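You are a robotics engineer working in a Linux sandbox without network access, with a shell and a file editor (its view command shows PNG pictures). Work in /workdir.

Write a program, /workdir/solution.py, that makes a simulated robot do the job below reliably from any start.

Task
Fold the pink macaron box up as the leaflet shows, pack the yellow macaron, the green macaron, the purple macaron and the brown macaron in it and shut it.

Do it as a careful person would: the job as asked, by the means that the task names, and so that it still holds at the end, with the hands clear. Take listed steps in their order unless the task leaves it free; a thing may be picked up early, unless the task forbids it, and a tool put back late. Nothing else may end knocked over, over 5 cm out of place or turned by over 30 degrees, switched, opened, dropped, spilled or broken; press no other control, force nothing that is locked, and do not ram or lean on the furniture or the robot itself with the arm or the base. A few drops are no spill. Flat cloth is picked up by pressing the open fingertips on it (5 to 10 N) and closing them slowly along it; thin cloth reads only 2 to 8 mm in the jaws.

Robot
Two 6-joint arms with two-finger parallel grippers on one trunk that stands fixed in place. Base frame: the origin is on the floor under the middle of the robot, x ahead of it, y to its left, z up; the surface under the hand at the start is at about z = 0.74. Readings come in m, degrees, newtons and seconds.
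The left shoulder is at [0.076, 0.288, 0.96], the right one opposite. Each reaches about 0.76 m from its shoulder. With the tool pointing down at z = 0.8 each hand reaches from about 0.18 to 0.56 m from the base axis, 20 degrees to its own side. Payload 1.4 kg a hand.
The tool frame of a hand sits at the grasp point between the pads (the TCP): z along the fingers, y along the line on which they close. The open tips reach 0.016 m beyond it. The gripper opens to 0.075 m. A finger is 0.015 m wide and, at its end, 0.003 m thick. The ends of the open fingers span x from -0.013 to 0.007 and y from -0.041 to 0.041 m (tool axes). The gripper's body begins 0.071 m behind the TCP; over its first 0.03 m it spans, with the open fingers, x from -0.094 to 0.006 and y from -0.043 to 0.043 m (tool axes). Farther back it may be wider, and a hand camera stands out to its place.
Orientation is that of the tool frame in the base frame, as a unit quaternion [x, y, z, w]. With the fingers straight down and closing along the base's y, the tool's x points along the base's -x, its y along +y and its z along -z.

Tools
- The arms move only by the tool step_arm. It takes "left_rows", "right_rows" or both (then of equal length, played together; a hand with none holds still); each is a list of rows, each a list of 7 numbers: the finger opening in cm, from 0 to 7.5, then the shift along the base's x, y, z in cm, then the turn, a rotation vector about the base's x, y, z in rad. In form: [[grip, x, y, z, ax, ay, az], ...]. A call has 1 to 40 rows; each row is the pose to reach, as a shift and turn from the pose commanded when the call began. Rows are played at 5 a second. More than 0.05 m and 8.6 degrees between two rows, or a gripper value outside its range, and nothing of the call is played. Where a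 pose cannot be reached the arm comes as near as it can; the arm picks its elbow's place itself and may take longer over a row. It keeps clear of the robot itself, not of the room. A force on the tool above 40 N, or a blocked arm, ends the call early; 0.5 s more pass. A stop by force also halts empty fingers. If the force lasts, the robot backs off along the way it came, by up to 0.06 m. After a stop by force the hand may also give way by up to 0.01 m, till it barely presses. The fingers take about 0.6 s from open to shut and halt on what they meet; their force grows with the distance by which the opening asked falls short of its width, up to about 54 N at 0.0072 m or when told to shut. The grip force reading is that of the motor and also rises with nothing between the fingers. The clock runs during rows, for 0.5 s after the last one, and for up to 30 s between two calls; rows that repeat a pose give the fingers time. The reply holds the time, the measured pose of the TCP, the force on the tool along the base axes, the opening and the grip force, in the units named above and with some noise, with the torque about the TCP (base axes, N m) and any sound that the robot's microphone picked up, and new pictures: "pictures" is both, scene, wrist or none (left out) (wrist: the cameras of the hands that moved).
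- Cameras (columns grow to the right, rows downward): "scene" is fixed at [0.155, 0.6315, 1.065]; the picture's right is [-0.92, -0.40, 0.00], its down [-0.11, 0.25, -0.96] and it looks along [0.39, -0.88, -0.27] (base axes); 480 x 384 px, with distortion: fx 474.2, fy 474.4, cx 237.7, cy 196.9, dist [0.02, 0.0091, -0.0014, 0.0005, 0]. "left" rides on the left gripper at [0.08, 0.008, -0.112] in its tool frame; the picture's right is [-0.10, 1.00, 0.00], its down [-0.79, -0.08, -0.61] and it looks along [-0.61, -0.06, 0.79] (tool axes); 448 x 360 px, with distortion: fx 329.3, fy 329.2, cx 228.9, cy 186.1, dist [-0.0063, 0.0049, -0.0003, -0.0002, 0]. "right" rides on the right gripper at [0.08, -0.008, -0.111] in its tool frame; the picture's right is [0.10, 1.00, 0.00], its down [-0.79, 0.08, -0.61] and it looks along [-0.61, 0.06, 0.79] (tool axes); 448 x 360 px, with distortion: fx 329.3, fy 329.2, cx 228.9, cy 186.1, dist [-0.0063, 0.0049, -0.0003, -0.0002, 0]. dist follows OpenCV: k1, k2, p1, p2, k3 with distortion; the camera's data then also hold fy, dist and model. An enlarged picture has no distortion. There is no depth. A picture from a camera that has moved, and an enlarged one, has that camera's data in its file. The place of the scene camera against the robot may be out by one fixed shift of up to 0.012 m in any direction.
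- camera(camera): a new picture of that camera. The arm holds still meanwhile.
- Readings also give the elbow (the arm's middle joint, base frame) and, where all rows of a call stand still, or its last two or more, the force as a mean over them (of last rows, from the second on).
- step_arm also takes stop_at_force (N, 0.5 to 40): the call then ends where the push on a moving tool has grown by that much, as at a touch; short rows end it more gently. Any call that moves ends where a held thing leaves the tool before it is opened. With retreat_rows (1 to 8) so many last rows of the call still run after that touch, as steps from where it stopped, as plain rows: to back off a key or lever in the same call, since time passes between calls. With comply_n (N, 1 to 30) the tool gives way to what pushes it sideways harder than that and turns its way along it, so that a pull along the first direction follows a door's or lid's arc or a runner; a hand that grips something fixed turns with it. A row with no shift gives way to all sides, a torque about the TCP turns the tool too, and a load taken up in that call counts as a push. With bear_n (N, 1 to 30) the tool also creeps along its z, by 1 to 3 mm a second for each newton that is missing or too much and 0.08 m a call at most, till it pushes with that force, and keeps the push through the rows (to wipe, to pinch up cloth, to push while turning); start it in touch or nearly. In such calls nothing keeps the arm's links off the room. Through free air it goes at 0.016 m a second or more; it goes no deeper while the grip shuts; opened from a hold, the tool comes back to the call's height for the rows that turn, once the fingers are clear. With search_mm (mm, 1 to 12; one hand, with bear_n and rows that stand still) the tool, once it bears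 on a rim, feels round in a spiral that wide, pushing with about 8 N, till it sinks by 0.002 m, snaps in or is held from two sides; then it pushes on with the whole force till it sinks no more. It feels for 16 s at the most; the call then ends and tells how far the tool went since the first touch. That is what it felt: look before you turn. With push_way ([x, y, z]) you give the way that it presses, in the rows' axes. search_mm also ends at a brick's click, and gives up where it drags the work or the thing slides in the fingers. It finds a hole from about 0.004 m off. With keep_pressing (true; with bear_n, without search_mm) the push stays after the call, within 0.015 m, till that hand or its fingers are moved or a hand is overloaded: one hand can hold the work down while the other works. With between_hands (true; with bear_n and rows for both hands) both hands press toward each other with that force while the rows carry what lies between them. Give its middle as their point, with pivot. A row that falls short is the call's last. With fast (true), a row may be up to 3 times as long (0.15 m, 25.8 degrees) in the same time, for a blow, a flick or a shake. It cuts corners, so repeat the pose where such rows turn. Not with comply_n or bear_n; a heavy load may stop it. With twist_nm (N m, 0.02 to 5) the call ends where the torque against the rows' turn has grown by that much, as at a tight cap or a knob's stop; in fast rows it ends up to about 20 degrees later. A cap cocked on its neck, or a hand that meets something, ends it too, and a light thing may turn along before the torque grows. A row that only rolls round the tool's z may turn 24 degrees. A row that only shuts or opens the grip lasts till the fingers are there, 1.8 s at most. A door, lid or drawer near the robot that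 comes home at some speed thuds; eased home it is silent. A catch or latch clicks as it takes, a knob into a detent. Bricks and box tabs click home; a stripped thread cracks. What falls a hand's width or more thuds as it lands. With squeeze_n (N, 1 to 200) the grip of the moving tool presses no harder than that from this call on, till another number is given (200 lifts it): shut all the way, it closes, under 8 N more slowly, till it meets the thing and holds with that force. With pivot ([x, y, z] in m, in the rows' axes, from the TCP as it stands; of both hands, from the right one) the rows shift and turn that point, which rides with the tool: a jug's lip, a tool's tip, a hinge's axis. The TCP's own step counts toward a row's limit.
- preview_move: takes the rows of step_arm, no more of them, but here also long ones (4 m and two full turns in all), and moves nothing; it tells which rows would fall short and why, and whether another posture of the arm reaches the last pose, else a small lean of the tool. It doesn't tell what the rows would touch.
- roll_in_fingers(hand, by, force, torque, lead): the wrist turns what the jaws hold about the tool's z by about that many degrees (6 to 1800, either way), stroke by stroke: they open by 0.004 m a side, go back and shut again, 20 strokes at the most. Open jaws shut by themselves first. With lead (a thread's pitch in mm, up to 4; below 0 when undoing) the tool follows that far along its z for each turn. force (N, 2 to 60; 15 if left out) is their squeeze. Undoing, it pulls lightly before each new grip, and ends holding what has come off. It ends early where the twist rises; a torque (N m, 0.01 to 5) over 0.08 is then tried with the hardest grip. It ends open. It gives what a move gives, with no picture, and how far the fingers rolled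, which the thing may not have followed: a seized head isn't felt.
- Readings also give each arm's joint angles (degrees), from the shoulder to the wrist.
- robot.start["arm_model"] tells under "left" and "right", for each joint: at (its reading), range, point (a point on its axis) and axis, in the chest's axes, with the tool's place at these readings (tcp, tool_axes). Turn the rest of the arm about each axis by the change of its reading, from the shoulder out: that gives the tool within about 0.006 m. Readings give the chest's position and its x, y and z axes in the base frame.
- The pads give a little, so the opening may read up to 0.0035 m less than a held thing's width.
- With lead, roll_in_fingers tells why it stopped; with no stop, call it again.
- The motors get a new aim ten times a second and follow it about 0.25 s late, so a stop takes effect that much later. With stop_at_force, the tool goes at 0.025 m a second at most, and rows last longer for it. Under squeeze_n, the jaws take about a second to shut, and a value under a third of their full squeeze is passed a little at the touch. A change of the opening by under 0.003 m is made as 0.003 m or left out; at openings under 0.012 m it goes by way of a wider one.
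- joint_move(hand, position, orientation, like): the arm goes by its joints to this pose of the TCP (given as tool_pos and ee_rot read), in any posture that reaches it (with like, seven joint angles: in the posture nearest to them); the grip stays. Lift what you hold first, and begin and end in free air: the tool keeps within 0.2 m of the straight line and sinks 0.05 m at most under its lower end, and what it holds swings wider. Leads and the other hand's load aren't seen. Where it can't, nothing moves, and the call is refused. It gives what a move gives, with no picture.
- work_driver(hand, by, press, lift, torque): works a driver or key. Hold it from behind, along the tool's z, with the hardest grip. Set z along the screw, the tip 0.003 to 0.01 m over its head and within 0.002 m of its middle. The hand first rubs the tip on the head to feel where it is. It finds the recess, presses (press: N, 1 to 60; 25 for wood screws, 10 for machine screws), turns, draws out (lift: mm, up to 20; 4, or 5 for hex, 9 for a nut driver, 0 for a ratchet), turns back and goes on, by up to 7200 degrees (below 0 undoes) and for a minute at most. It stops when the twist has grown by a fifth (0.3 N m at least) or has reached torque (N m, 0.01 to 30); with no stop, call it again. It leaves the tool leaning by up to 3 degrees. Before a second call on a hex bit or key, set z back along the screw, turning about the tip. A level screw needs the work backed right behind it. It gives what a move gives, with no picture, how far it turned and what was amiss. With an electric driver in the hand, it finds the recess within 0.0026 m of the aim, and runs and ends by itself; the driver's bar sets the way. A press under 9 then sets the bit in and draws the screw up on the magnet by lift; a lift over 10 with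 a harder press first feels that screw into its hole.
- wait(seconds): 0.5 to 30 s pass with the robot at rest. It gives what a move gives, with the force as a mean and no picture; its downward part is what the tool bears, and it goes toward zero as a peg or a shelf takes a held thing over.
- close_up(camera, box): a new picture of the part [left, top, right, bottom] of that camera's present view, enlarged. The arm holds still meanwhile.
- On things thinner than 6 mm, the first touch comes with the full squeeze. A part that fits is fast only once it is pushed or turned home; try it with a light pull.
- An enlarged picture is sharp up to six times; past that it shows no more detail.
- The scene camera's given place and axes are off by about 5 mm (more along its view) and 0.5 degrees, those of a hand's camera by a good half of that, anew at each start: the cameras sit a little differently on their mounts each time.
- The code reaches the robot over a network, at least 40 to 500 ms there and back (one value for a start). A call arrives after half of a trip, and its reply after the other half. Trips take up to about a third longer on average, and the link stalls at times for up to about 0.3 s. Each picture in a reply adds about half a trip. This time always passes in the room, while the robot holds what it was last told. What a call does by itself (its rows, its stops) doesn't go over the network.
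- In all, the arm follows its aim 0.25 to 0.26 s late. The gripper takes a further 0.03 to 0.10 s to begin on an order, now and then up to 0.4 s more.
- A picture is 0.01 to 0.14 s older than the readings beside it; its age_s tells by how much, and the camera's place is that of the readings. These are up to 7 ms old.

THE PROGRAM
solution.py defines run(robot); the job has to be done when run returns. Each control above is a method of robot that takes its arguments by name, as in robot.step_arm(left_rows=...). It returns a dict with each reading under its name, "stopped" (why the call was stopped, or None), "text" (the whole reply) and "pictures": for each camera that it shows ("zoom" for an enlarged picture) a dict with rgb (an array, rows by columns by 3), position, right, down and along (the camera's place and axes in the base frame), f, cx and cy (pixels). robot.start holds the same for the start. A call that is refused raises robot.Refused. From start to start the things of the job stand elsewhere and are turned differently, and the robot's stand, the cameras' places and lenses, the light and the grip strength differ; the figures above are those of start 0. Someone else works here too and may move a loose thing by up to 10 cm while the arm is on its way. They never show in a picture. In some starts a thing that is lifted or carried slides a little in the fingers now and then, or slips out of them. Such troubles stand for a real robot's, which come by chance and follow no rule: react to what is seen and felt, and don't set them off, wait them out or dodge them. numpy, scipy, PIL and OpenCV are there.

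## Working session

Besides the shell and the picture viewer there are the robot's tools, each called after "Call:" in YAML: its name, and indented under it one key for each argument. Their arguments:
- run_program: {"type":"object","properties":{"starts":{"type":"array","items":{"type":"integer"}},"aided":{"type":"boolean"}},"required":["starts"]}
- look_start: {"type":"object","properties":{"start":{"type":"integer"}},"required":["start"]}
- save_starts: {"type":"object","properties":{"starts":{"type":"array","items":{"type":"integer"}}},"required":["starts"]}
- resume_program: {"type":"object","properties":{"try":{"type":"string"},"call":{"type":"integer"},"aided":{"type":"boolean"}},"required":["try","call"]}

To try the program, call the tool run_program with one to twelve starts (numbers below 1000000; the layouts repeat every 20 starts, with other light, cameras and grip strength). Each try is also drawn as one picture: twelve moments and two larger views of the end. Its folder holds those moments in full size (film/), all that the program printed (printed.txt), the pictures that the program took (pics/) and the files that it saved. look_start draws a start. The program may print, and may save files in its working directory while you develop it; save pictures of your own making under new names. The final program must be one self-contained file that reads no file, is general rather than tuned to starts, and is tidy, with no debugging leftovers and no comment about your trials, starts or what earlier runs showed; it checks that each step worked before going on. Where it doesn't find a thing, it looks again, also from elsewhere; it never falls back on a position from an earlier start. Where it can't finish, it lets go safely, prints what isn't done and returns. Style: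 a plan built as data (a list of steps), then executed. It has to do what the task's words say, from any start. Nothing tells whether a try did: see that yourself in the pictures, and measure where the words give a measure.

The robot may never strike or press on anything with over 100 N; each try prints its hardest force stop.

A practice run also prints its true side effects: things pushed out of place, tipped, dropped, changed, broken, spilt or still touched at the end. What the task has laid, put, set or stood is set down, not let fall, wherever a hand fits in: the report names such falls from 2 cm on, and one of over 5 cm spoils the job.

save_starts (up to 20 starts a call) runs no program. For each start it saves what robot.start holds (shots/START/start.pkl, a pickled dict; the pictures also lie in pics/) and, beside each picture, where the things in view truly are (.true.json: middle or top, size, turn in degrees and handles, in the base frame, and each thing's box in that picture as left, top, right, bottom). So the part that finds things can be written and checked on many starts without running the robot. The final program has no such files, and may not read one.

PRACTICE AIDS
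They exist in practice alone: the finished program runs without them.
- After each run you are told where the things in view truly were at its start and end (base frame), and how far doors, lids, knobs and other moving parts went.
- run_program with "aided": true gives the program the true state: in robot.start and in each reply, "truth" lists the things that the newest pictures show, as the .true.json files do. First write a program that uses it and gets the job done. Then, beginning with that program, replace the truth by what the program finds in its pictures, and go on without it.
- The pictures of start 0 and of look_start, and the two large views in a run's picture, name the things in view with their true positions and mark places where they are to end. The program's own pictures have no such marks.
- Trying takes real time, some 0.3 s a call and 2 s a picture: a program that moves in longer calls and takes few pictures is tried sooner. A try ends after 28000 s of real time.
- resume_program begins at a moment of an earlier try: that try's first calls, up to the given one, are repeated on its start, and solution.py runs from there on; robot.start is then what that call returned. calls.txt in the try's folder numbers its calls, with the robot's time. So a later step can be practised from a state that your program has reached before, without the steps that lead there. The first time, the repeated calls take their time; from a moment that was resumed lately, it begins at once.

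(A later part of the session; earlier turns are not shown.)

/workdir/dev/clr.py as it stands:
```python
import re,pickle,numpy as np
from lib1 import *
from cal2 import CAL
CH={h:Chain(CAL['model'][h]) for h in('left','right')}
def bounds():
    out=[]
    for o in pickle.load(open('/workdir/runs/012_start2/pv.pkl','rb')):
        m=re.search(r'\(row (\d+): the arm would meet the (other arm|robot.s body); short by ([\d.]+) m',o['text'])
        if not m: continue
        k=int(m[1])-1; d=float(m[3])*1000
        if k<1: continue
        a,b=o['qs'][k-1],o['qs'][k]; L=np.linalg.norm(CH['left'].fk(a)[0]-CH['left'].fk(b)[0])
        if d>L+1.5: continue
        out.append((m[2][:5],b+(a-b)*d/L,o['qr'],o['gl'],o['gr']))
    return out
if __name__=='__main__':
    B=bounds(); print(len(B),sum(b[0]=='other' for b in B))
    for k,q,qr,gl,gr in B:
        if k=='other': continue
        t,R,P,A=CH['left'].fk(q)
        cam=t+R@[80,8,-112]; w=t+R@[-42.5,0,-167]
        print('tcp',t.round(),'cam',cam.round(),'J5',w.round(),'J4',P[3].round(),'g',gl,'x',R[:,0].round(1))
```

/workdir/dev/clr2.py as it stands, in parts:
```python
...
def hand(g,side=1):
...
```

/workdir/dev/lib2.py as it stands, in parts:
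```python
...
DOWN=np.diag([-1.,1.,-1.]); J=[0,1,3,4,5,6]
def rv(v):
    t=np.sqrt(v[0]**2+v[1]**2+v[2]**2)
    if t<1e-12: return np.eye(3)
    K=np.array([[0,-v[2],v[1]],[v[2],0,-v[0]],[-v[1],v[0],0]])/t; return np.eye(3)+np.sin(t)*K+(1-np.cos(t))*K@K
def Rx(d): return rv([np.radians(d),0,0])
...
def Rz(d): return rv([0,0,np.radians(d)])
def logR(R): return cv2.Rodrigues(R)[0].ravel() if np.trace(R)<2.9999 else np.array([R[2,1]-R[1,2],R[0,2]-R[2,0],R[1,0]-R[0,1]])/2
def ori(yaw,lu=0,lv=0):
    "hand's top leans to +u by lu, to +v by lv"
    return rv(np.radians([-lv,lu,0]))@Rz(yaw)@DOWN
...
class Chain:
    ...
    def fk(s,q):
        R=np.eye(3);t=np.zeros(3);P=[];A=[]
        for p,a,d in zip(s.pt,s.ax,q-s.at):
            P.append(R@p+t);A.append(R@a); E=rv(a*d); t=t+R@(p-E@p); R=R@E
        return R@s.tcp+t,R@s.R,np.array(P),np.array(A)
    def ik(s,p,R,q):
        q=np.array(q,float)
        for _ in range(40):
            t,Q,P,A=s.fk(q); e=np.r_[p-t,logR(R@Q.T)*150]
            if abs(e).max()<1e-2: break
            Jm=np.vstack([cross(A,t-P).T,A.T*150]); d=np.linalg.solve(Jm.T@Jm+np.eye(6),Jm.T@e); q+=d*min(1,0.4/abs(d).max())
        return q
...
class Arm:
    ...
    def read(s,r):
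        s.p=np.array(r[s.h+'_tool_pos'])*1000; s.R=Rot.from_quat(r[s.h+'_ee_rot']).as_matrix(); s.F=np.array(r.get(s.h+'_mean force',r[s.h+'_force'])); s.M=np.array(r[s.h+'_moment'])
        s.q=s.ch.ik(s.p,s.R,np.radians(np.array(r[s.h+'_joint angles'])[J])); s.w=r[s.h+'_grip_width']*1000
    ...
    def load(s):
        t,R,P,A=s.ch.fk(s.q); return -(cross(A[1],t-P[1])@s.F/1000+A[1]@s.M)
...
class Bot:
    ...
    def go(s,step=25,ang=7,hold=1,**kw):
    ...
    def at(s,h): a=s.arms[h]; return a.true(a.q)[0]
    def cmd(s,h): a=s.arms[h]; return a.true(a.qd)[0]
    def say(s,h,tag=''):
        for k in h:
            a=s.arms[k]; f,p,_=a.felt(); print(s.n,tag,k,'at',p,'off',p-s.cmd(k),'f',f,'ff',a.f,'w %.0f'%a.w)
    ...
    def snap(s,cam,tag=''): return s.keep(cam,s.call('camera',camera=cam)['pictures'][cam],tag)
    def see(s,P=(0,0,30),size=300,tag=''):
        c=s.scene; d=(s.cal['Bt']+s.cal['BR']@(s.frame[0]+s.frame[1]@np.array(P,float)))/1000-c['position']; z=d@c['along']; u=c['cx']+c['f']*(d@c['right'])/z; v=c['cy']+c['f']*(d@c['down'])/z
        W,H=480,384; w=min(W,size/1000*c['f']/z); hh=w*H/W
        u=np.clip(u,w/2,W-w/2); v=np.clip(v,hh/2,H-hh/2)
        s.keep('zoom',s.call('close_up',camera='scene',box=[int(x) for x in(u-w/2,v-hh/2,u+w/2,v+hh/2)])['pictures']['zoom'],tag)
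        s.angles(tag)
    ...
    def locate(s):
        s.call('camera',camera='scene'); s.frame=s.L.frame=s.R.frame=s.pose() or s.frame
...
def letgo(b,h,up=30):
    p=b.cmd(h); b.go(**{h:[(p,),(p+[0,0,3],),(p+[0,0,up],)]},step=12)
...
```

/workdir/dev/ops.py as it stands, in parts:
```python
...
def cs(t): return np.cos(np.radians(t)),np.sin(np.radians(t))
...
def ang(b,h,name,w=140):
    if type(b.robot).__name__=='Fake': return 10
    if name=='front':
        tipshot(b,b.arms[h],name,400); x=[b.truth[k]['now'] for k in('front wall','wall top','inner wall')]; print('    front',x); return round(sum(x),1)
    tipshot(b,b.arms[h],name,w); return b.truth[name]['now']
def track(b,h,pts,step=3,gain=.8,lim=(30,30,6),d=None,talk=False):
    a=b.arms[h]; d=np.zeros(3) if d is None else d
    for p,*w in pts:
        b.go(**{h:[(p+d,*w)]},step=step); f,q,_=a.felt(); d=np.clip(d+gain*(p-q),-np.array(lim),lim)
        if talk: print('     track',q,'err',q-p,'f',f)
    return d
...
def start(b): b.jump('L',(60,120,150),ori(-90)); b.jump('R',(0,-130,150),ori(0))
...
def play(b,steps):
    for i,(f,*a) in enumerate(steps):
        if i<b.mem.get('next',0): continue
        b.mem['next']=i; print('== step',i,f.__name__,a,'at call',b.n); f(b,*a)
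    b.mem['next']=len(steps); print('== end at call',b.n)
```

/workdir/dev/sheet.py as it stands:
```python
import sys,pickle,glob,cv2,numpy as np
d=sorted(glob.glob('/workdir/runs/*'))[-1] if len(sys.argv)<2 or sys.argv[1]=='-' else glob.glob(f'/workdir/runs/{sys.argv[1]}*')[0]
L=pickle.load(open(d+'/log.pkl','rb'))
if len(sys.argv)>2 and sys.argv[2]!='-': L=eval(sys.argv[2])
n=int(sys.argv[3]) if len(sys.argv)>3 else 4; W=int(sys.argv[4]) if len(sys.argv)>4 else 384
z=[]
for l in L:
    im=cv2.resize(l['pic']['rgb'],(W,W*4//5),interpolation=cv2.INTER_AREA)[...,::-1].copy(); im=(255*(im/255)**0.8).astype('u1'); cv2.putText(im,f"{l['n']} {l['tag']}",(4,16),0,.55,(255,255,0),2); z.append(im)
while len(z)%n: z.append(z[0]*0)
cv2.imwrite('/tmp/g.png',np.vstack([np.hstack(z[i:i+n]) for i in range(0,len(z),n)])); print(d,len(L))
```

View /tmp/g.png

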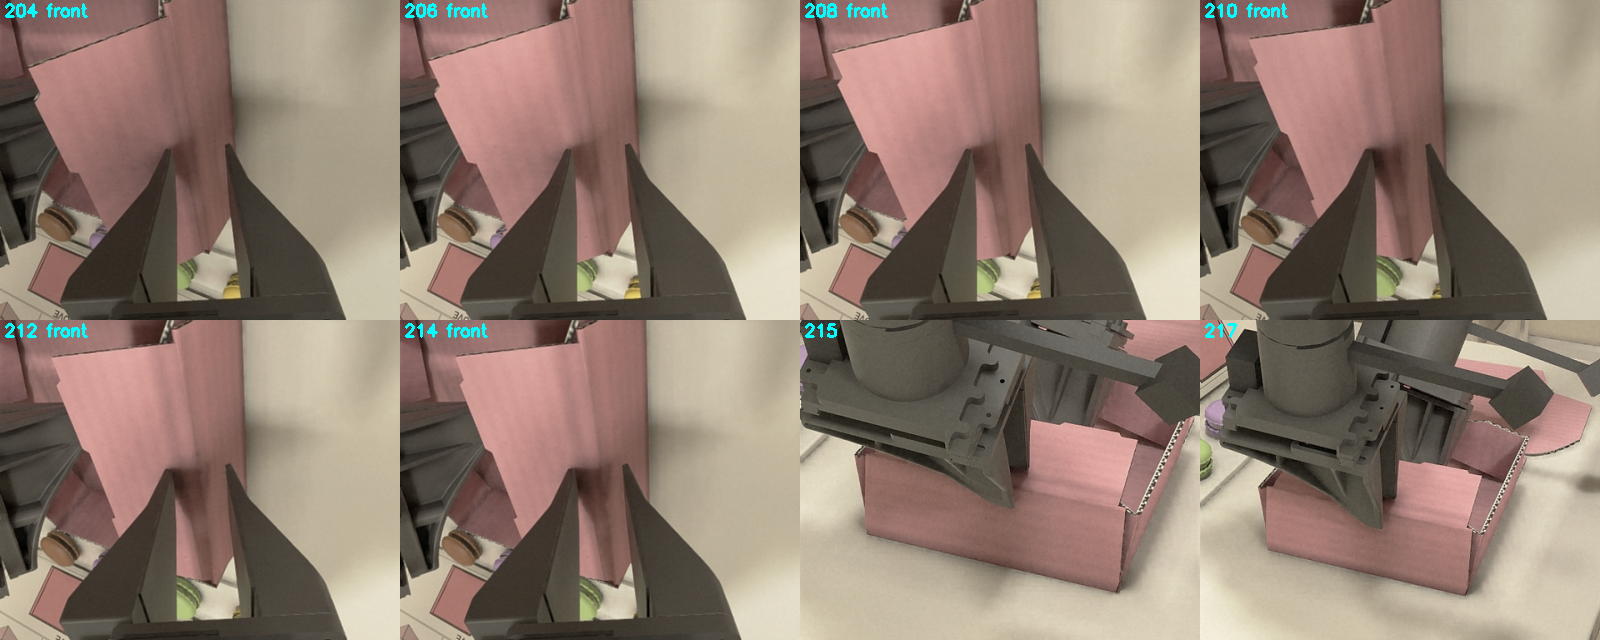

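```bash
cd /workdir/dev
cat > e14.py <<'P'
def front3(b):
    h='L'; b.L.tip=np.array([0,0,16.]); b.locate()
    def Q(v,z,g,lean,f=(0,0)): O=ori(0,-5,lean); return (np.array([-10,v,z])+O@[0,g/2,0],O,g,(0,*f))
    b.go(L=[Q(155,105,34,15),Q(155,62,34,15),Q(120,62,34,15,(-2,0)),Q(90,62,34,15,(-2,0)),Q(76,62,34,15,(-2.5,0))],step=6); b.say('L',ang(b,h,'front')); d=None
    for w in ((73,60,34,15,(-3,-4)),(70,57,34,15,(-2.5,-9)),(68,54,34,15,(-2,-12)),(66,50,34,15,(-1,-13)),(64,46,34,15,(0,-12))):
        b.go(L=[Q(*w)],step=2); b.say('L',ang(b,h,'front'))
    b.see((0,60,40),220)
    for w in (Q(55,38,28,8,(-1,-5)),Q(56,28,24,0,(0,-3)),Q(61,22,18,0,(0,-2))):
        d=track(b,h,[w],d=d,lim=(0,12,2)); b.say('L',ang(b,h,'front'))
    b.see((0,60,40),220)
    p=b.cmd('L'); b.go(L=[(p+[0,4,0],None,0)],step=20,hold=5); b.say('L',ang(b,h,'front')); b.see((0,60,40),220)
    b.go(L=[Q(60,22,26,0),Q(60,75,26,0)],step=8); ang(b,h,'front'); b.see((0,60,40),220)
def main(b):
    front3(b)
P
RES="033 201" ./mk ops.py e14.py
```

```text
calls 217
```

Call:
resume_program:
  try: "033_start2"
  call: 201
  aided: true

```text
start 2: the program ran to its end; ended at 383 s after 18 calls; force stops 1, the hardest at 42 N; side effects: mac box is still touched; mac box inner is still touched; picture: runs/041_start2/film.png
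truly, at the start (base frame, m): pink macaron box middle [0.332, -0.008, 0.741], turned -173.0 degrees; macaron middle [0.535, 0.101, 0.757], turned 91.0 degrees; pink macaron box inside top [0.332, -0.009, 0.743], turned -173.0 degrees; macaron middle [0.537, 0.021, 0.757], turned 131.0 degrees; macaron middle [0.538, -0.059, 0.757], turned 171.0 degrees; macaron middle [0.54, -0.139, 0.757], turned -149.0 degrees; pink macaron box back wall middle [0.343, -0.108, 0.741], turned to -0.0 degrees (shut 90.0, open 0.0); pink macaron box right back ear middle [0.249, -0.118, 0.741], turned to 0.0 degrees (shut 90.0, open 0.0); pink macaron box lid middle [0.355, -0.203, 0.741], turned to 0.0 degrees (shut 90.0, open 0.0); pink macaron box right lid wing middle [0.27, -0.216, 0.741], turned to 0.0 degrees (shut 90.0, open 0.0); pink macaron box right side middle [0.237, -0.019, 0.741], turned to -0.0 degrees (shut 90.0, open 0.0); pink macaron box left back ear middle [0.438, -0.096, 0.741], turned to 0.0 degrees (shut 90.0, open 0.0); pink macaron box left lid wing middle [0.44, -0.196, 0.741], turned to 0.0 degrees (shut 90.0, open 0.0); pink macaron box right front ear middle [0.225, 0.083, 0.741], turned to -0.0 degrees (shut 90.0, open 0.0); pink macaron box left side middle [0.427, 0.003, 0.741], turned to -0.0 degrees (shut 90.0, open 0.0); pink macaron box front wall middle [0.32, 0.092, 0.741], turned to -0.0 degrees (shut 90.0, open 0.0)
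truly, at the end (base frame, m): pink macaron box middle [0.36, 0.003, 0.741], turned -177.0 degrees; macaron middle [0.535, 0.101, 0.757], turned 91.0 degrees; pink macaron box inside top [0.36, 0.002, 0.743], turned -177.0 degrees; macaron middle [0.537, 0.021, 0.757], turned 131.0 degrees; macaron middle [0.538, -0.059, 0.757], turned 171.0 degrees; macaron middle [0.54, -0.139, 0.757], turned -149.0 degrees; pink macaron box wall top middle [0.356, 0.069, 0.79], turned to 63.7 degrees (shut 90.0, open 0.0); pink macaron box inner wall middle [0.357, 0.043, 0.796], turned to 4.7 degrees (shut 90.0, open 0.0); pink macaron box front wall middle [0.355, 0.076, 0.765], turned to 98.7 degrees (shut 90.0, open 0.0); pink macaron box right back ear middle [0.312, -0.077, 0.771], turned to 79.8 degrees (shut 90.0, open 0.0); pink macaron box right front ear middle [0.299, 0.052, 0.77], turned to 135.9 degrees (shut 90.0, open 0.0); pink macaron box right side middle [0.282, -0.001, 0.765], turned to 75.4 degrees (shut 90.0, open 0.0); pink macaron box back wall middle [0.365, -0.097, 0.742], turned to 0.2 degrees (shut 90.0, open 0.0); pink macaron box left front ear middle [0.414, 0.059, 0.77], turned to 135.4 degrees (shut 90.0, open 0.0); pink macaron box left back ear middle [0.416, -0.072, 0.771], turned to 78.5 degrees (shut 90.0, open 0.0); pink macaron box left side middle [0.437, 0.008, 0.765], turned to 75.2 degrees (shut 90.0, open 0.0)
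truly, parts that move: pink macaron box back wall turns from 90 (shut) to 0 (open) degrees: -0 at the start, -0 to 0.2 on the way, 0.2 at the end; pink macaron box right back ear turns from 90 (shut) to 0 (open) degrees: 0 at the start, 0 to 79.8 on the way, 79.8 at the end; pink macaron box lid turns from 90 (shut) to 0 (open) degrees: 0 at the start, 0 to 0 on the way, 0 at the end; pink macaron box right lid wing turns from 90 (shut) to 0 (open) degrees: 0 at the start, 0 to 0 on the way, 0 at the end; pink macaron box right side turns from 90 (shut) to 0 (open) degrees: -0 at the start, -0 to 81.7 on the way, 75.4 at the end; pink macaron box left back ear turns from 90 (shut) to 0 (open) degrees: 0 at the start, 0 to 78.6 on the way, 78.5 at the end; pink macaron box left lid wing turns from 90 (shut) to 0 (open) degrees: 0 at the start, 0 to 0 on the way, 0 at the end; pink macaron box right front ear turns from 90 (shut) to 0 (open) degrees: -0 at the start, -0 to 137.2 on the way, 135.9 at the end
    front [89.6, 13.7, 17.1]
204 120.4 L at [-13.2  93.3  58.1] off [-3.4  0.9  0.5] f [ 4.2 -4.5 -1.3] ff [ 0.  -2.5  0. ] w 34
    front [91.5, 15.4, 17.1]
206 124.0 L at [-9.4 89.8 56.8] off [0.4 0.4 1.1] f [-2.  -3.3 -7.5] ff [ 0. -3. -4.] w 34
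    front [94.6, 26.5, 18.5]
208 139.6 L at [-12.3  85.1  54.5] off [-2.4 -1.4  1.9] f [  1.4  -4.8 -13.6] ff [ 0.  -2.5 -9. ] w 34
    front [96.1, 49.7, 18.5]
210 164.3 L at [-11.5  79.2  52.1] off [-1.7 -5.3  2.5] f [ -0.7  -2.3 -15.3] ff [  0.  -2. -12.] w 34
    front [96.9, 58.8, 10.3]
212 166.0 L at [-11.9  76.8  50.7] off [-2.1 -5.7  5.1] f [ -1.2  -3.7 -24.9] ff [  0.  -1. -13.] w 34
    front [97.1, 60.8, 7.7]
214 165.6 L at [-14.1  77.4  48.4] off [-4.3 -3.   6.8] f [ -0.4  -5.8 -27.7] ff [  0.   0. -12.] w 34
   215  box 0 0 0.2 tilt 0 rbe=80 rs=76 lbe=78 rfe=131 ls=77 fw=97 lfe=127 wt=61 iw=8
    front [97.4, 66.2, 0.5]
217 164.1 L at [-17.5  79.5  46.8] off [-7.6 10.6 10.8] f [ -0.8 -10.8 -36.7] ff [ 0. -1. -5.] w 27
   ! 218 stopped in row 3 (left hand): the force on the tool passed its limit at 42 N (the readings are from after the stop); the commanded pose is now the measured one
SHORT
218  L at [-10.1  73.4  52.8] off [ 1.1 -1.7  0.8] f [ -3.4  -1.  -17.5] ff [0. 0. 0.] w 28
218  R at [-12.3 -18.8   6.2] off [1.4 2.2 3.8] f [ -0.6   3.5 -12.4] ff [0. 0. 0.] w 0
   219  box 0 0 0.2 tilt 0 rbe=80 rs=76 lbe=78 rfe=137 ls=75 fw=99 lfe=135 wt=64 iw=5
```

```bash
cd /workdir/dev; ./pr 8; python3 sheet.py - - 4 400
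```

```text
    front [89.6, 13.7, 17.1]
204 120.4 L at [-13.2  93.3  58.1] off [-3.4  0.9  0.5] f [ 4.2 -4.5 -1.3] ff [ 0.  -2.5  0. ] w 34
    front [91.5, 15.4, 17.1]
206 124.0 L at [-9.4 89.8 56.8] off [0.4 0.4 1.1] f [-2.  -3.3 -7.5] ff [ 0. -3. -4.] w 34
    front [94.6, 26.5, 18.5]
208 139.6 L at [-12.3  85.1  54.5] off [-2.4 -1.4  1.9] f [  1.4  -4.8 -13.6] ff [ 0.  -2.5 -9. ] w 34
    front [96.1, 49.7, 18.5]
210 164.3 L at [-11.5  79.2  52.1] off [-1.7 -5.3  2.5] f [ -0.7  -2.3 -15.3] ff [  0.  -2. -12.] w 34
/workdir/runs/041_start2 9
```

```bash
cd /workdir/dev; cat > e14.py <<'P'
def front3(b,U=22):
    h='L'; b.L.tip=np.array([0,0,16.]); O=ori(0,-8,0); b.locate()
    def Q(vi,vo,z,f=(0,0)): return (np.array([U,(vi+vo)/2,z]),O,vo-vi,(0,*f))
    def T(t,vo,f,wt):
        C,S=cs(t); c,s=cs(wt); v=76.5-6.8*s-30*S+1.5*C+np.interp(t,[60,100],[3,0]); return Q(v,max(v,vo),49.6+6.8*c+30*C+1.5*S,(-f*C,-f*S))
    b.go(L=[Q(150,150,105),Q(150,150,62),Q(125,125,68,(-2,0)),Q(100,100,80,(-2,0)),T(15,0,2.5,10)],step=6); b.say('L',ang(b,h,'front')); d=None
    for t,vo,f in((35,70,3),(60,85,3.5),(85,88,4),(105,88,4),(120,84,4),(135,82,3),(150,80,2)):
        d=track(b,h,[T(t,vo,f,min(t*.45,45))],d=d,lim=(0,12,3)); b.say('L',(t,ang(b,h,'front')))
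    letgo(b,'R',10)
    p=b.cmd('L'); b.go(L=[((U,72.5+d[1],21),None,11)],step=3,hold=3); b.say('L',ang(b,h,'front')); b.see((0,60,40),260)
def home(b):
    b.R.tip=np.array([-3,0,16.]); O=ori(-55,-15,-25); p=b.cmd('R')
    b.go(R=[((*p[:2],60),),((-45,-10,80),O),((-45,70.5,70),),((-45,70.5,60),)],step=12); b.say('R'); b.see((0,60,40),260)
    for z,f in((56,3),(55,10),(54,16),(52,22),(51,28)):
        b.go(R=[((-45,70.5,z),None,None,(0,0,-f))],step=1,hold=2); b.say('R',ang(b,'L','front'))
    b.see((0,60,40),260)
    b.go(R=[((-45,70.5,54),),((-45,70.5,75),),((-45,0,90),)],step=8)
    p=b.cmd('L'); b.go(L=[(p,None,28),(p+[0,0,55],)],step=8); ang(b,'L','front'); b.see((0,60,40),260)
def main(b):
    front3(b); print('== home',b.n); home(b)
P
RES="033 201" ./mk ops.py e14.py
```

```text
calls 224

home 213 {'hands': (-2, 1), 'links': (-20, 9)}
```

```bash
cd /workdir/dev; cat > mg.py <<'P'
"nominal margins for pose pairs"
import sys,pickle,numpy as np
from scipy.spatial import cKDTree
from clr2 import hand
STATE=None
exec(open('/workdir/dev/lib2.py').read().split('class Short')[0])
st=pickle.load(open('/workdir/shots/2/start.pkl','rb')); CH={'L':Chain(st['arm_model']['left']),'R':Chain(st['arm_model']['right'])}
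from functools import lru_cache
@lru_cache(None)
def HP(g,h): return np.vstack(list(hand(g,1 if h=='L' else -1).values()))
def arm(h,B,p,O,g,tip=(0,0,16),yaw=0):
    c=CH[h]; R=Rz(yaw)@O; t=np.array([*B,740.])+Rz(yaw)@np.array(p,float)-R@np.array(tip,float)
    q=c.at.copy(); R0=c.fk(q)[1]; d=logR(R@R0.T); t0=c.fk(q)[0]
    for k in(.33,.66,1): q=c.ik(t0+(t-t0)*k,rv(d*k)@R0,q)
    t2,R2,P,A=c.fk(q); err=np.linalg.norm(t2-t)
    W=HP(g,h)@R.T+t; l=[P[2],P[3],t+R@[-42.5,0,-167],t+R@[-42.5,0,-131]]
    return dict(W=W,L=np.vstack([a+(b-a)*np.linspace(0,1,12)[:,None] for a,b in zip(l,l[1:])]),q=np.degrees(q),lim=-99 if err>1 else min(np.degrees(np.minimum(q-c.lim[:,0],c.lim[:,1]-q)).min(),160-np.degrees(q[2])),plat=np.hypot(np.maximum(W[:,0]-146,0),np.maximum(W[:,2]-844,0)).min()-20)
def pair(a,b): return cKDTree(a['W']).query(b['W'])[0].min()-8,np.linalg.norm(a['L'][:,None]-b['L'],axis=2).min()-142
P
cat > /tmp/s.py <<'P'
import sys; sys.path.insert(0,'/workdir/dev')
from mg import *
import itertools
res=[]
for UL,luL,lvL in((22,-8,0),(15,0,0),(15,0,4),(10,5,0)):
  for UR,yaw,lu,lv in itertools.product((-50,),(-65,-50,0,30,60,90),(-35,-20,-5),(-40,-25,-10)):
    m=np.full(4,999.)
    for B in((300,0),(360,0),(330,60)):
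        a=arm('L',B,(UL,72.5,21),ori(0,luL,lvL),11); b=arm('R',B,(UR,70.5,53),ori(yaw,lu,lv),0)
        m=np.minimum(m,[*pair(a,b),b['lim'],b['plat']])
    res.append((m.min(),(UL,luL,lvL),(UR,yaw,lu,lv),m.round()))
res.sort(key=lambda x:-x[0])
for r in res[:25]: print(*r[1:])
P
OMP_NUM_THREADS=1 python3 /tmp/s.py
```

```text
(15, 0, 0) (-50, -50, -5, -40) [11. 12. 11. 40.]
(15, 0, 4) (-50, -50, -5, -40) [17. 20. 11. 40.]
(10, 5, 0) (-50, -50, -5, -40) [14. 16. 11. 40.]
(22, -8, 0) (-50, -50, -20, -40) [18. 25. 10. 15.]
(15, 0, 0) (-50, -50, -20, -40) [22. 34. 10. 15.]
(15, 0, 4) (-50, -50, -20, -40) [30. 41. 10. 15.]
(10, 5, 0) (-50, -50, -20, -40) [22. 39. 10. 15.]
(15, 0, 4) (-50, -50, -20, -25) [ 6. 23. 10. 20.]
(22, -8, 0) (-50, -50, -5, -40) [ 6.  5. 11. 40.]
(22, -8, 0) (-50, -50, -20, -25) [ 1.  5. 10. 20.]
(15, 0, 0) (-50, -50, -20, -25) [-2. 17. 10. 20.]
(10, 5, 0) (-50, -50, -20, -25) [-2. 24. 10. 20.]
(15, 0, 4) (-50, -50, -5, -25) [ 4. -3. 12. 42.]
(15, 0, 0) (-50, -65, -5, -25) [ 8. -0. -4. 39.]
(15, 0, 4) (-50, -65, -5, -25) [10.  7. -4. 39.]
(10, 5, 0) (-50, -65, -5, -25) [ 7.  6. -4. 39.]
(10, 5, 0) (-50, -50, -5, -25) [ 2. -5. 12. 42.]
(22, -8, 0) (-50, -65, -5, -40) [10. 14. -5. 36.]
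(15, 0, 0) (-50, -65, -5, -40) [17. 21. -5. 36.]
(15, 0, 4) (-50, -65, -5, -40) [21. 29. -5. 36.]
(10, 5, 0) (-50, -65, -5, -40) [17. 26. -5. 36.]
(22, -8, 0) (-50, -65, -20, -40) [21. 34. -6. 12.]
(15, 0, 0) (-50, -65, -20, -40) [26. 43. -6. 12.]
(15, 0, 4) (-50, -65, -20, -40) [33. 50. -6. 12.]
(10, 5, 0) (-50, -65, -20, -40) [29. 48. -6. 12.]
```

```bash
cd /workdir/dev; sed -i 's/U=22/U=15/; s/O=ori(0,-8,0)/O=ori(0,0,0)/; s/ori(-55,-15,-25)/ori(-50,-13,-38)/; s/(-45,/(-48,/g; s/b.go(R=\[((\*p\[:2\],60),),((-48,-10,80),O)/b.go(R=[((-25,-30,60),),((-48,-40,80),O)/' e14.py; RES="033 201" ./mk ops.py e14.py
```

```text
calls 224

home 213 {'links': (4, 1)}
```

Call:
resume_program:
  try: "033_start2"
  call: 201
  aided: true

```text
start 2: the program ran to its end; ended at 418 s after 40 calls; force stops 0; side effects: none; picture: runs/042_start2/film.png
truly, at the start (base frame, m): pink macaron box middle [0.332, -0.008, 0.741], turned -173.0 degrees; macaron middle [0.535, 0.101, 0.757], turned 91.0 degrees; pink macaron box inside top [0.332, -0.009, 0.743], turned -173.0 degrees; macaron middle [0.537, 0.021, 0.757], turned 131.0 degrees; macaron middle [0.538, -0.059, 0.757], turned 171.0 degrees; macaron middle [0.54, -0.139, 0.757], turned -149.0 degrees; pink macaron box back wall middle [0.343, -0.108, 0.741], turned to -0.0 degrees (shut 90.0, open 0.0); pink macaron box right back ear middle [0.249, -0.118, 0.741], turned to 0.0 degrees (shut 90.0, open 0.0); pink macaron box lid middle [0.355, -0.203, 0.741], turned to 0.0 degrees (shut 90.0, open 0.0); pink macaron box right lid wing middle [0.27, -0.216, 0.741], turned to 0.0 degrees (shut 90.0, open 0.0); pink macaron box right side middle [0.237, -0.019, 0.741], turned to -0.0 degrees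 (shut 90.0, open 0.0); pink macaron box left back ear middle [0.438, -0.096, 0.741], turned to 0.0 degrees (shut 90.0, open 0.0); pink macaron box left lid wing middle [0.44, -0.196, 0.741], turned to 0.0 degrees (shut 90.0, open 0.0); pink macaron box right front ear middle [0.225, 0.083, 0.741], turned to -0.0 degrees (shut 90.0, open 0.0); pink macaron box left side middle [0.427, 0.003, 0.741], turned to -0.0 degrees (shut 90.0, open 0.0); pink macaron box front wall middle [0.32, 0.092, 0.741], turned to -0.0 degrees (shut 90.0, open 0.0)
truly, at the end (base frame, m): pink macaron box middle [0.361, 0.008, 0.742], turned -177.0 degrees; macaron middle [0.535, 0.101, 0.757], turned 91.0 degrees; pink macaron box inside top [0.361, 0.006, 0.743], turned -177.0 degrees; macaron middle [0.537, 0.021, 0.757], turned 131.0 degrees; macaron middle [0.538, -0.059, 0.757], turned 171.0 degrees; macaron middle [0.54, -0.139, 0.757], turned -149.0 degrees; pink macaron box wall top middle [0.357, 0.081, 0.79], turned to 79.6 degrees (shut 90.0, open 0.0); pink macaron box inner wall middle [0.357, 0.077, 0.767], turned to 99.5 degrees (shut 90.0, open 0.0); pink macaron box front wall middle [0.356, 0.084, 0.766], turned to 89.5 degrees (shut 90.0, open 0.0); pink macaron box left front ear middle [0.399, 0.083, 0.766], turned to 89.6 degrees (shut 90.0, open 0.0); pink macaron box right side middle [0.289, 0.003, 0.766], turned to 88.8 degrees (shut 90.0, open 0.0); pink macaron box right front ear middle [0.314, 0.078, 0.766], turned to 89.6 degrees (shut 90.0, open 0.0); pink macaron box right back ear middle [0.32, -0.073, 0.766], turned to 79.6 degrees (shut 90.0, open 0.0); pink macaron box left side middle [0.433, 0.012, 0.766], turned to 88.8 degrees (shut 90.0,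 open 0.0); pink macaron box left back ear middle [0.411, -0.068, 0.766], turned to 78.4 degrees (shut 90.0, open 0.0); pink macaron box back wall middle [0.367, -0.093, 0.742], turned to -0.1 degrees (shut 90.0, open 0.0)
truly, parts that move: pink macaron box back wall turns from 90 (shut) to 0 (open) degrees: -0 at the start, -1.7 to 0.2 on the way, -0.1 at the end; pink macaron box right back ear turns from 90 (shut) to 0 (open) degrees: 0 at the start, 0 to 79.8 on the way, 79.6 at the end; pink macaron box lid turns from 90 (shut) to 0 (open) degrees: 0 at the start, 0 to 0 on the way, 0 at the end; pink macaron box right lid wing turns from 90 (shut) to 0 (open) degrees: 0 at the start, 0 to 0 on the way, 0 at the end; pink macaron box right side turns from 90 (shut) to 0 (open) degrees: -0 at the start, -0 to 88.8 on the way, 88.8 at the end; pink macaron box left back ear turns from 90 (shut) to 0 (open) degrees: 0 at the start, 0 to 78.6 on the way, 78.4 at the end; pink macaron box left lid wing turns from 90 (shut) to 0 (open) degrees: 0 at the start, 0 to 0 on the way, 0 at the end; pink macaron box right front ear turns from 90 (shut) to 0 (open) degrees: -0 at the start, -0 to 95.5 on the way, 89.6 at the end
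.4  1.3] f [ 4.2 -3.6 -1.4] ff [ 0.  -2.4 -0.6] w 0
    front [90.7, 16.8, 22.1]
206 (35, 129.6) L at [12.4 62.7 82.2] off [-2.5 -3.2  0.6] f [ 3.  -3.5 -2.3] ff [ 0.  -2.5 -1.7] w 9
    front [91.2, 29.1, 32.4]
208 (60, 152.7) L at [14.5 63.4 72.2] off [-0.5 -7.2  0.8] f [-0.1  0.3 -4.6] ff [ 0.  -1.8 -3. ] w 34
    front [90.6, 39.0, 48.0]
210 (85, 177.6) L at [13.4 63.7 58.7] off [-1.6 -8.4  0.4] f [ 0.4  1.3 -5.4] ff [ 0.  -0.3 -4. ] w 45
    front [90.2, 31.6, 75.4]
212 (105, 197.2) L at [13.5 65.8 49. ] off [-1.5 -7.4  1.3] f [ 0.6  1.9 -6.2] ff [ 0.   1.  -3.9] w 45
    front [89.7, 30.0, 93.3]
214 (120, 213.0) L at [11.2 65.1 42. ] off [-3.8 -6.9  2.5] f [ 1.2  1.6 -8.8] ff [ 0.   2.  -3.5] w 38
    front [88.5, 33.3, 100.7]
216 (135, 222.5) L at [10.9 64.9 36.1] off [-4.1 -7.9  4. ] f [ 2.3  1.8 -9. ] ff [ 0.   2.1 -2.1] w 32
    front [88.9, 36.3, 108.0]
218 (150, 233.2) L at [12.2 65.  30.8] off [ -2.8 -10.4   4.6] f [ 0.6  1.8 -9. ] ff [ 0.   1.7 -1. ] w 26
   ! 219 stopped in row 5 (left hand): the held thing left the tool; the commanded pose is now the measured one
    front [90.5, 52.1, 121.4]
222 264.0 L at [14.6 70.8 25.7] off [ -0.4 -11.6   4.7] f [-1.7  3.3 -4.4] ff [0. 0. 0.] w 11
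   223  box 0 1 0.2 tilt 1 bw=-1 rbe=80 rs=88 lbe=78 rfe=90 ls=88 fw=90 lfe=90 wt=52 iw=121
== home 223
   ! 224 stopped in row 1 (left hand): the held thing left the tool; the commanded pose is now the measured one
225  R at [-48.   71.2  60.7] off [0.1 0.7 0.8] f [-0.4 -0.9 -1. ] ff [0. 0. 0.] w 0
   226  box 0 1 0.4 tilt 1 bw=-1 rbe=80 rs=88 lbe=78 rfe=90 ls=88 fw=90 lfe=90 wt=54 iw=120
    front [90.4, 54.1, 120.2]
228 264.7 R at [-49.8  71.   55.2] off [-1.8  0.5 -0.8] f [ 0.1 -0.1 -4.3] ff [ 0.  0. -3.] w 0
    front [90.4, 55.4, 119.6]
230 265.4 R at [-51.   74.3  55.4] off [-3.   3.9  0.4] f [ 2.2  1.2 -9.3] ff [  0.   0. -10.] w 0
    front [90.4, 57.2, 118.9]
232 266.5 R at [-50.6  76.   56.5] off [-2.6  5.5  2.5] f [  1.1  -0.4 -13.4] ff [  0.   0. -16.] w 0
   ! 233 heard: click, click
    front [89.6, 80.6, 99.8]
234 270.0 R at [-50.9  77.9  55.6] off [-2.9  7.4  3.6] f [  1.3  -0.  -18.3] ff [  0.   0. -22.] w 0
    front [89.6, 80.7, 99.7]
236 270.0 R at [-52.7  77.   51. ] off [-4.7  6.5  0. ] f [  2.6  -0.4 -21.4] ff [  0.   0. -28.] w 0
   237  box 0 4 -0.8 tilt 9 bw=-2 rbe=80 rs=89 lbe=78 rfe=90 ls=89 fw=90 lfe=90 wt=81 iw=100
    front [89.5, 79.6, 99.5]
   241  box 1 5 -0.0 tilt 0 rbe=80 rs=89 lbe=78 rfe=90 ls=89 fw=90 lfe=90 wt=80 iw=100
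```

```bash
cd /workdir/dev; ./pr 22; python3 sheet.py - - 4 400
```

```text
    front [81.2, 15.8, 20.7]
204 117.7 L at [12.2 70.6 87. ] off [-2.8 -1.4  1.3] f [ 4.2 -3.6 -1.4] ff [ 0.  -2.4 -0.6] w 0
    front [90.7, 16.8, 22.1]
206 (35, 129.6) L at [12.4 62.7 82.2] off [-2.5 -3.2  0.6] f [ 3.  -3.5 -2.3] ff [ 0.  -2.5 -1.7] w 9
    front [91.2, 29.1, 32.4]
208 (60, 152.7) L at [14.5 63.4 72.2] off [-0.5 -7.2  0.8] f [-0.1  0.3 -4.6] ff [ 0.  -1.8 -3. ] w 34
    front [90.6, 39.0, 48.0]
210 (85, 177.6) L at [13.4 63.7 58.7] off [-1.6 -8.4  0.4] f [ 0.4  1.3 -5.4] ff [ 0.  -0.3 -4. ] w 45
    front [90.2, 31.6, 75.4]
212 (105, 197.2) L at [13.5 65.8 49. ] off [-1.5 -7.4  1.3] f [ 0.6  1.9 -6.2] ff [ 0.   1.  -3.9] w 45
    front [89.7, 30.0, 93.3]
214 (120, 213.0) L at [11.2 65.1 42. ] off [-3.8 -6.9  2.5] f [ 1.2  1.6 -8.8] ff [ 0.   2.  -3.5] w 38
    front [88.5, 33.3, 100.7]
216 (135, 222.5) L at [10.9 64.9 36.1] off [-4.1 -7.9  4. ] f [ 2.3  1.8 -9. ] ff [ 0.   2.1 -2.1] w 32
    front [88.9, 36.3, 108.0]
218 (150, 233.2) L at [12.2 65.  30.8] off [ -2.8 -10.4   4.6] f [ 0.6  1.8 -9. ] ff [ 0.   1.7 -1. ] w 26
   ! 219 stopped in row 5 (left hand): the held thing left the tool; the commanded pose is now the measured one
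    front [90.5, 52.1, 121.4]
222 264.0 L at [14.6 70.8 25.7] off [ -0.4 -11.6   4.7] f [-1.7  3.3 -4.4] ff [0. 0. 0.] w 11
   223  box 0 1 0.2 tilt 1 bw=-1 rbe=80 rs=88 lbe=78 rfe=90 ls=88 fw=90 lfe=90 wt=52 iw=121
== home 223
   ! 224 stopped in row 1 (left hand): the held thing left the tool; the commanded pose is now the measured one
/workdir/runs/042_start2 19
```

```bash
cd /workdir/dev
cat > pan.py <<'P'
PANEL={'far':(None,(71.5,0),(1,0)),'near':(None,(-71.5,0),(-1,0)),'back':(None,(0,-76.5),(0,-1)),'lid':('back',(0,-124.7),(0,-1)),'flap':('lid',(0,-267.8),(0,-1)),
 'far wing':('lid',(67.2,0),(1,0)),'near wing':('lid',(-67.2,0),(-1,0))}
def mul(A,B): return A[0]+A[1]@B[0],A[1]@B[1]
def about(p,R): p=np.array(p,float); return p-R@p,R
def panel(name,A):
    if name is None: return np.zeros(3),np.eye(3)
    par,c,n=PANEL[name]; return mul(panel(par,A),about((*c,1.5),rv(np.radians(A.get(name,0))*np.array([n[1],-n[0],0]))))
def tilt(t): T=about((0,78,0),Rx(-t)); return T[0]+[0,0,min(t,3)],T[1]
END=np.array([[-1,0,0],[0,0,1],[0,1,0.]]).T
def on(name,A,t,u,v,g,turn=0,f=0,up=0):
    p,R=mul(tilt(t),mul(panel(name,A),(np.array([u,v,1.5+up]),END@Rz(turn)))); return p,R,g,-f*R[:,2]
def wall(t,g=0): return (*mul(tilt(t),(np.array([0,73,20.]),DOWN)),g)
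P
cat > e15.py <<'P'
def grab(b):
    b.locate(); b.L.tip=b.R.tip=np.array([0,0,16.])
    b.go(L=[((0,73,80),DOWN,40),wall(0,40),wall(0),wall(0)],R=[((0,-150,150),ori(0,0,-30),60),((0,-330,250),ori(0,0,-55),60)],step=15,hold=3); b.say('L')
    b.go(L=[wall(t) for t in range(5,36,5)]); b.see((0,-100,100),500); b.say('L')
def raise_(b):
    A=dict(back=-2); b.go(R=[on('flap',A,35,0,-330,60)]); b.snap('right'); b.go(R=[on('flap',A,35,0,-245,60),on('flap',A,35,0,-245,0)],step=15,hold=3); b.see((0,-100,100),500); b.say('R')
    S=[(t,35-t-2) for t in range(30,-1,-5)]+[(0,a) for a in range(38,94,5)]
    for part in (S[:7],S[7:13],S[13:]):
        b.go(L=[wall(t) for t,a in part],R=[on('flap',dict(back=a),t,0,-245,0,f=2) for t,a in part],step=50,ang=8); b.see((0,-70,100),500); b.say('LR')
    b.go(R=[on('flap',dict(back=a),0,0,-245,0) for a in (80,70,60)]+[on('flap',dict(back=55),0,0,-245,50),on('flap',dict(back=55),0,0,-330,50)]); b.see((0,-70,100),500)
def wing(b,s,top=130):
    name='far wing' if s>0 else 'near wing'; turn=0 if s>0 else -168; b.see((0,-70,100),500); T=35
    A=dict(back=b.truth['back wall']['now'],lid=b.truth['lid']['now']) if type(b.robot).__name__!='Fake' else dict(back=50,lid=5)
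    def W(a,v,g,k=1): return on(name,{**A,name:a},T,s*86,v,g,turn*k)
    b.go(R=[W(0,-335,50,k) for k in(0,.33,.66,1)],L=[wall(T)]); b.snap('right'); b.go(R=[W(0,-232,50),W(0,-232,0)],step=15,hold=3); b.see((0,-30,200),400); b.say('R')
    for part in (range(10,71,10),range(80,top+1,10)): b.go(R=[W(a,-232,0) for a in part]); b.see((0,-30,200),400); b.say('LR')
    b.go(R=[W(a,-232,0) for a in range(top,69,-10)]+[W(70,-232,20),W(70,-335,20)],step=15); b.see((0,-30,200),400)
def main(b):
    b.mem['next']=0; play(b,[(grab,),(raise_,),(wing,1),(wing,-1)])
P
RES="042 241" ./mk ops.py pan.py e15.py
```

```text
LIMIT right [ 38.5  60.9  12.7 110.6  91.1 -39.9]
LIMIT right [ 41.6  53.6  22.6 110.5  90.9 -96.5]
LIMIT right [ 38.3  53.   13.5 119.7  91.  -40. ]
LIMIT right [  52.4   54.3  -17.8  150.2   90.8 -123.7]
LIMIT right [  52.8   82.3  -57.7  162.    90.8 -123.3]
LIMIT right [ 52.4  75.7 -32.2 143.   90.8 -53.7]
LIMIT right [ 44.7  70.1 -16.4 133.   90.9  -1.4]
LIMIT right [ 52.1  45.8  11.5 129.2  90.9 -54.1]
step 0 grab [] at call 241 {'lim': (-32, 2)}
step 1 raise_ [] at call 245 {'lim': (-25, 1), 'links': (3, 9)}
step 2 wing [1] at call 257 {'lim': (-31, 8)}
step 3 wing [-1] at call 268 {'lim': (-74, 4)}
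```

```bash
cd /workdir/dev; cat > /tmp/s.py <<'P'
import sys; sys.path.insert(0,'/workdir/dev')
from mg import *
exec(open('/workdir/dev/pan.py').read())
B=(350,30)
def sh(tag,w,h='R'):
    a=arm(h,B,w[0],w[1],int(w[2])); print(tag,w[0].round(),a['q'].round(),'lim %.0f plat %.0f'%(a['lim'],a['plat']))
for t in(10,20,35):
  for v in(-330,-245): sh(('grab',t,v),on('flap',dict(back=-2),t,0,v,60))
for a in(30,50,70,93): sh(('raise',a),on('flap',dict(back=a),0,0,-245,0))
for T in(0,15):
  for s,name,turn in((1,'far wing',0),(-1,'near wing',-168),(-1,'near wing',168)):
    sh((T,name,'pre'),on(name,{'back':52},T,s*86,-325,50,turn))
    for a in(0,60,120): sh((T,name,a),on(name,{'back':52,name:a},T,s*86,-232,0,turn))
for bw,f in((52,0),(52,60),(52,90),(20,90),(20,120),(10,130)): sh(('flap',bw,f),on('flap',{'back':bw,'flap':f},0,-25,-276,0))
P
OMP_NUM_THREADS=1 python3 /tmp/s.py
```

```text
('grab', 10, -330) [   0. -325.   67.] [-28.  74.  76. 103.  29. -75.] lim -15 plat 90
('grab', 10, -245) [   0. -241.   55.] [-15.  68.  90.  84.  17. -63.] lim 4 plat 90
('grab', 20, -330) [   0. -308.  136.] [-24.  50.  90.  91.  30. -56.] lim -3 plat 99
('grab', 20, -245) [   0. -227.  109.] [-12.  44. 105.  63.  21. -34.] lim 19 plat 92
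('grab', 35, -330) [   0. -260.  231.] [-14.  24.  94.  82.  36. -25.] lim 6 plat 183
('grab', 35, -245) [   0. -189.  185.] [ -2.  20. 109.  54.  33.  -4.] lim 31 plat 146
('raise', 30) [   0. -222.   86.] [ -9.  37. 112.  45.  31. -17.] lim 29 plat 92
('raise', 50) [   0. -185.  131.] [  5.  20. 113.  43.  50.   6.] lim 45 plat 129
('raise', 70) [   0. -134.  160.] [ 22.  19. 100.  54.  71.  23.] lim 34 plat 170
('raise', 93) [  0. -68. 170.] [39. 38. 67. 77. 92. 39.] lim 11 plat 188
(0, 'far wing', 'pre') [  86. -229.  197.] [-2. 35. 74. 73. 52. -2.] lim 15 plat 239
(0, 'far wing', 0) [  86. -172.  124.] [ 6. 37. 87. 51. 52.  8.] lim 37 plat 198
(0, 'far wing', 60) [  77. -159.  134.] [ 13.  29.  93.  48.  53. -44.] lim 40 plat 219
(0, 'far wing', 120) [  58. -159.  134.] [  15.   16.  112.   41.   54. -101.] lim 17 plat 203
(0, 'near wing', 'pre') [ -86. -229.  197.] [  -2.  -24.  137.   68.   52. -170.] lim -52 plat 100
(0, 'near wing', 0) [ -86. -172.  124.] [  18.  -19.  153.   33.   54. -145.] lim -27 plat 54
(0, 'near wing', 60) [ -77. -159.  134.] [ 25. -11. 140.  34.  56. -78.] lim 20 plat 104
(0, 'near wing', 120) [ -58. -159.  134.] [ 18.   3. 128.  36.  54. -26.] lim 32 plat 92
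(0, 'near wing', 'pre') [ -86. -229.  197.] [ -7. -22. 138.  69.  52. 160.] lim -42 plat 93
(0, 'near wing', 0) [ -86. -172.  124.] [ 13. -18. 154.  33.  53. 185.] lim -67 plat 39
(0, 'near wing', 60) [ -77. -159.  134.] [  25.  -15.  144.   33.   56. -102.] lim 16 plat 93
(0, 'near wing', 120) [ -58. -159.  134.] [ 20.  -1. 130.  35.  55. -47.] lim 30 plat 110
(15, 'far wing', 'pre') [  86. -168.  273.] [12. 39. 43. 92. 68. 13.] lim -4 plat 304
(15, 'far wing', 0) [  86. -132.  188.] [17. 37. 68. 69. 68. 18.] lim 19 plat 246
(15, 'far wing', 60) [  77. -117.  194.] [ 25.  33.  70.  68.  69. -34.] lim 20 plat 261
(15, 'far wing', 120) [  58. -117.  194.] [ 29.  19.  90.  60.  70. -89.] lim 28 plat 243
(15, 'near wing', 'pre') [ -86. -168.  273.] [  32.  -21.  113.   75.   71. -134.] lim -16 plat 169
(15, 'near wing', 0) [ -86. -132.  188.] [  40.  -17.  130.   51.   73. -126.] lim -8 plat 111
(15, 'near wing', 60) [ -77. -117.  194.] [ 42.  -5. 116.  53.  73. -64.] lim 35 plat 133
(15, 'near wing', 120) [ -58. -117.  194.] [ 33.   6. 106.  55.  71. -12.] lim 33 plat 145
(15, 'near wing', 'pre') [ -86. -168.  273.] [ 27. -23. 116.  76.  70. 197.] lim -79 plat 174
(15, 'near wing', 0) [ -86. -132.  188.] [ 36. -19. 133.  52.  72. 207.] lim -89 plat 107
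(15, 'near wing', 60) [ -77. -117.  194.] [ 43.  -8. 120.  52.  73. -87.] lim 31 plat 130
(15, 'near wing', 120) [ -58. -117.  194.] [ 36.   4. 108.  54.  72. -33.] lim 34 plat 146
('flap', 52, 0) [ -25. -199.  159.] [  3.  12. 115.  50.  52.   4.] lim 38 plat 136
('flap', 52, 60) [ -25. -191.  160.] [ 34.  27.  88.  77. 108.  36.] lim 11 plat 160
('flap', 52, 90) [ -25. -188.  157.] [ 43.  51.  67. 103. 125.  56.] lim -15 plat 126
('flap', 20, 90) [ -25. -253.   75.] [ 24.  27. 110.  52. 108.  26.] lim 36 plat 94
('flap', 20, 120) [ -25. -250.   72.] [ 35.  48.  91.  75. 129.  48.] lim 13 plat 73
('flap', 10, 130) [ -25. -259.   40.] [ 34.  51.  94.  69. 129.  47.] lim 19 plat 65
```

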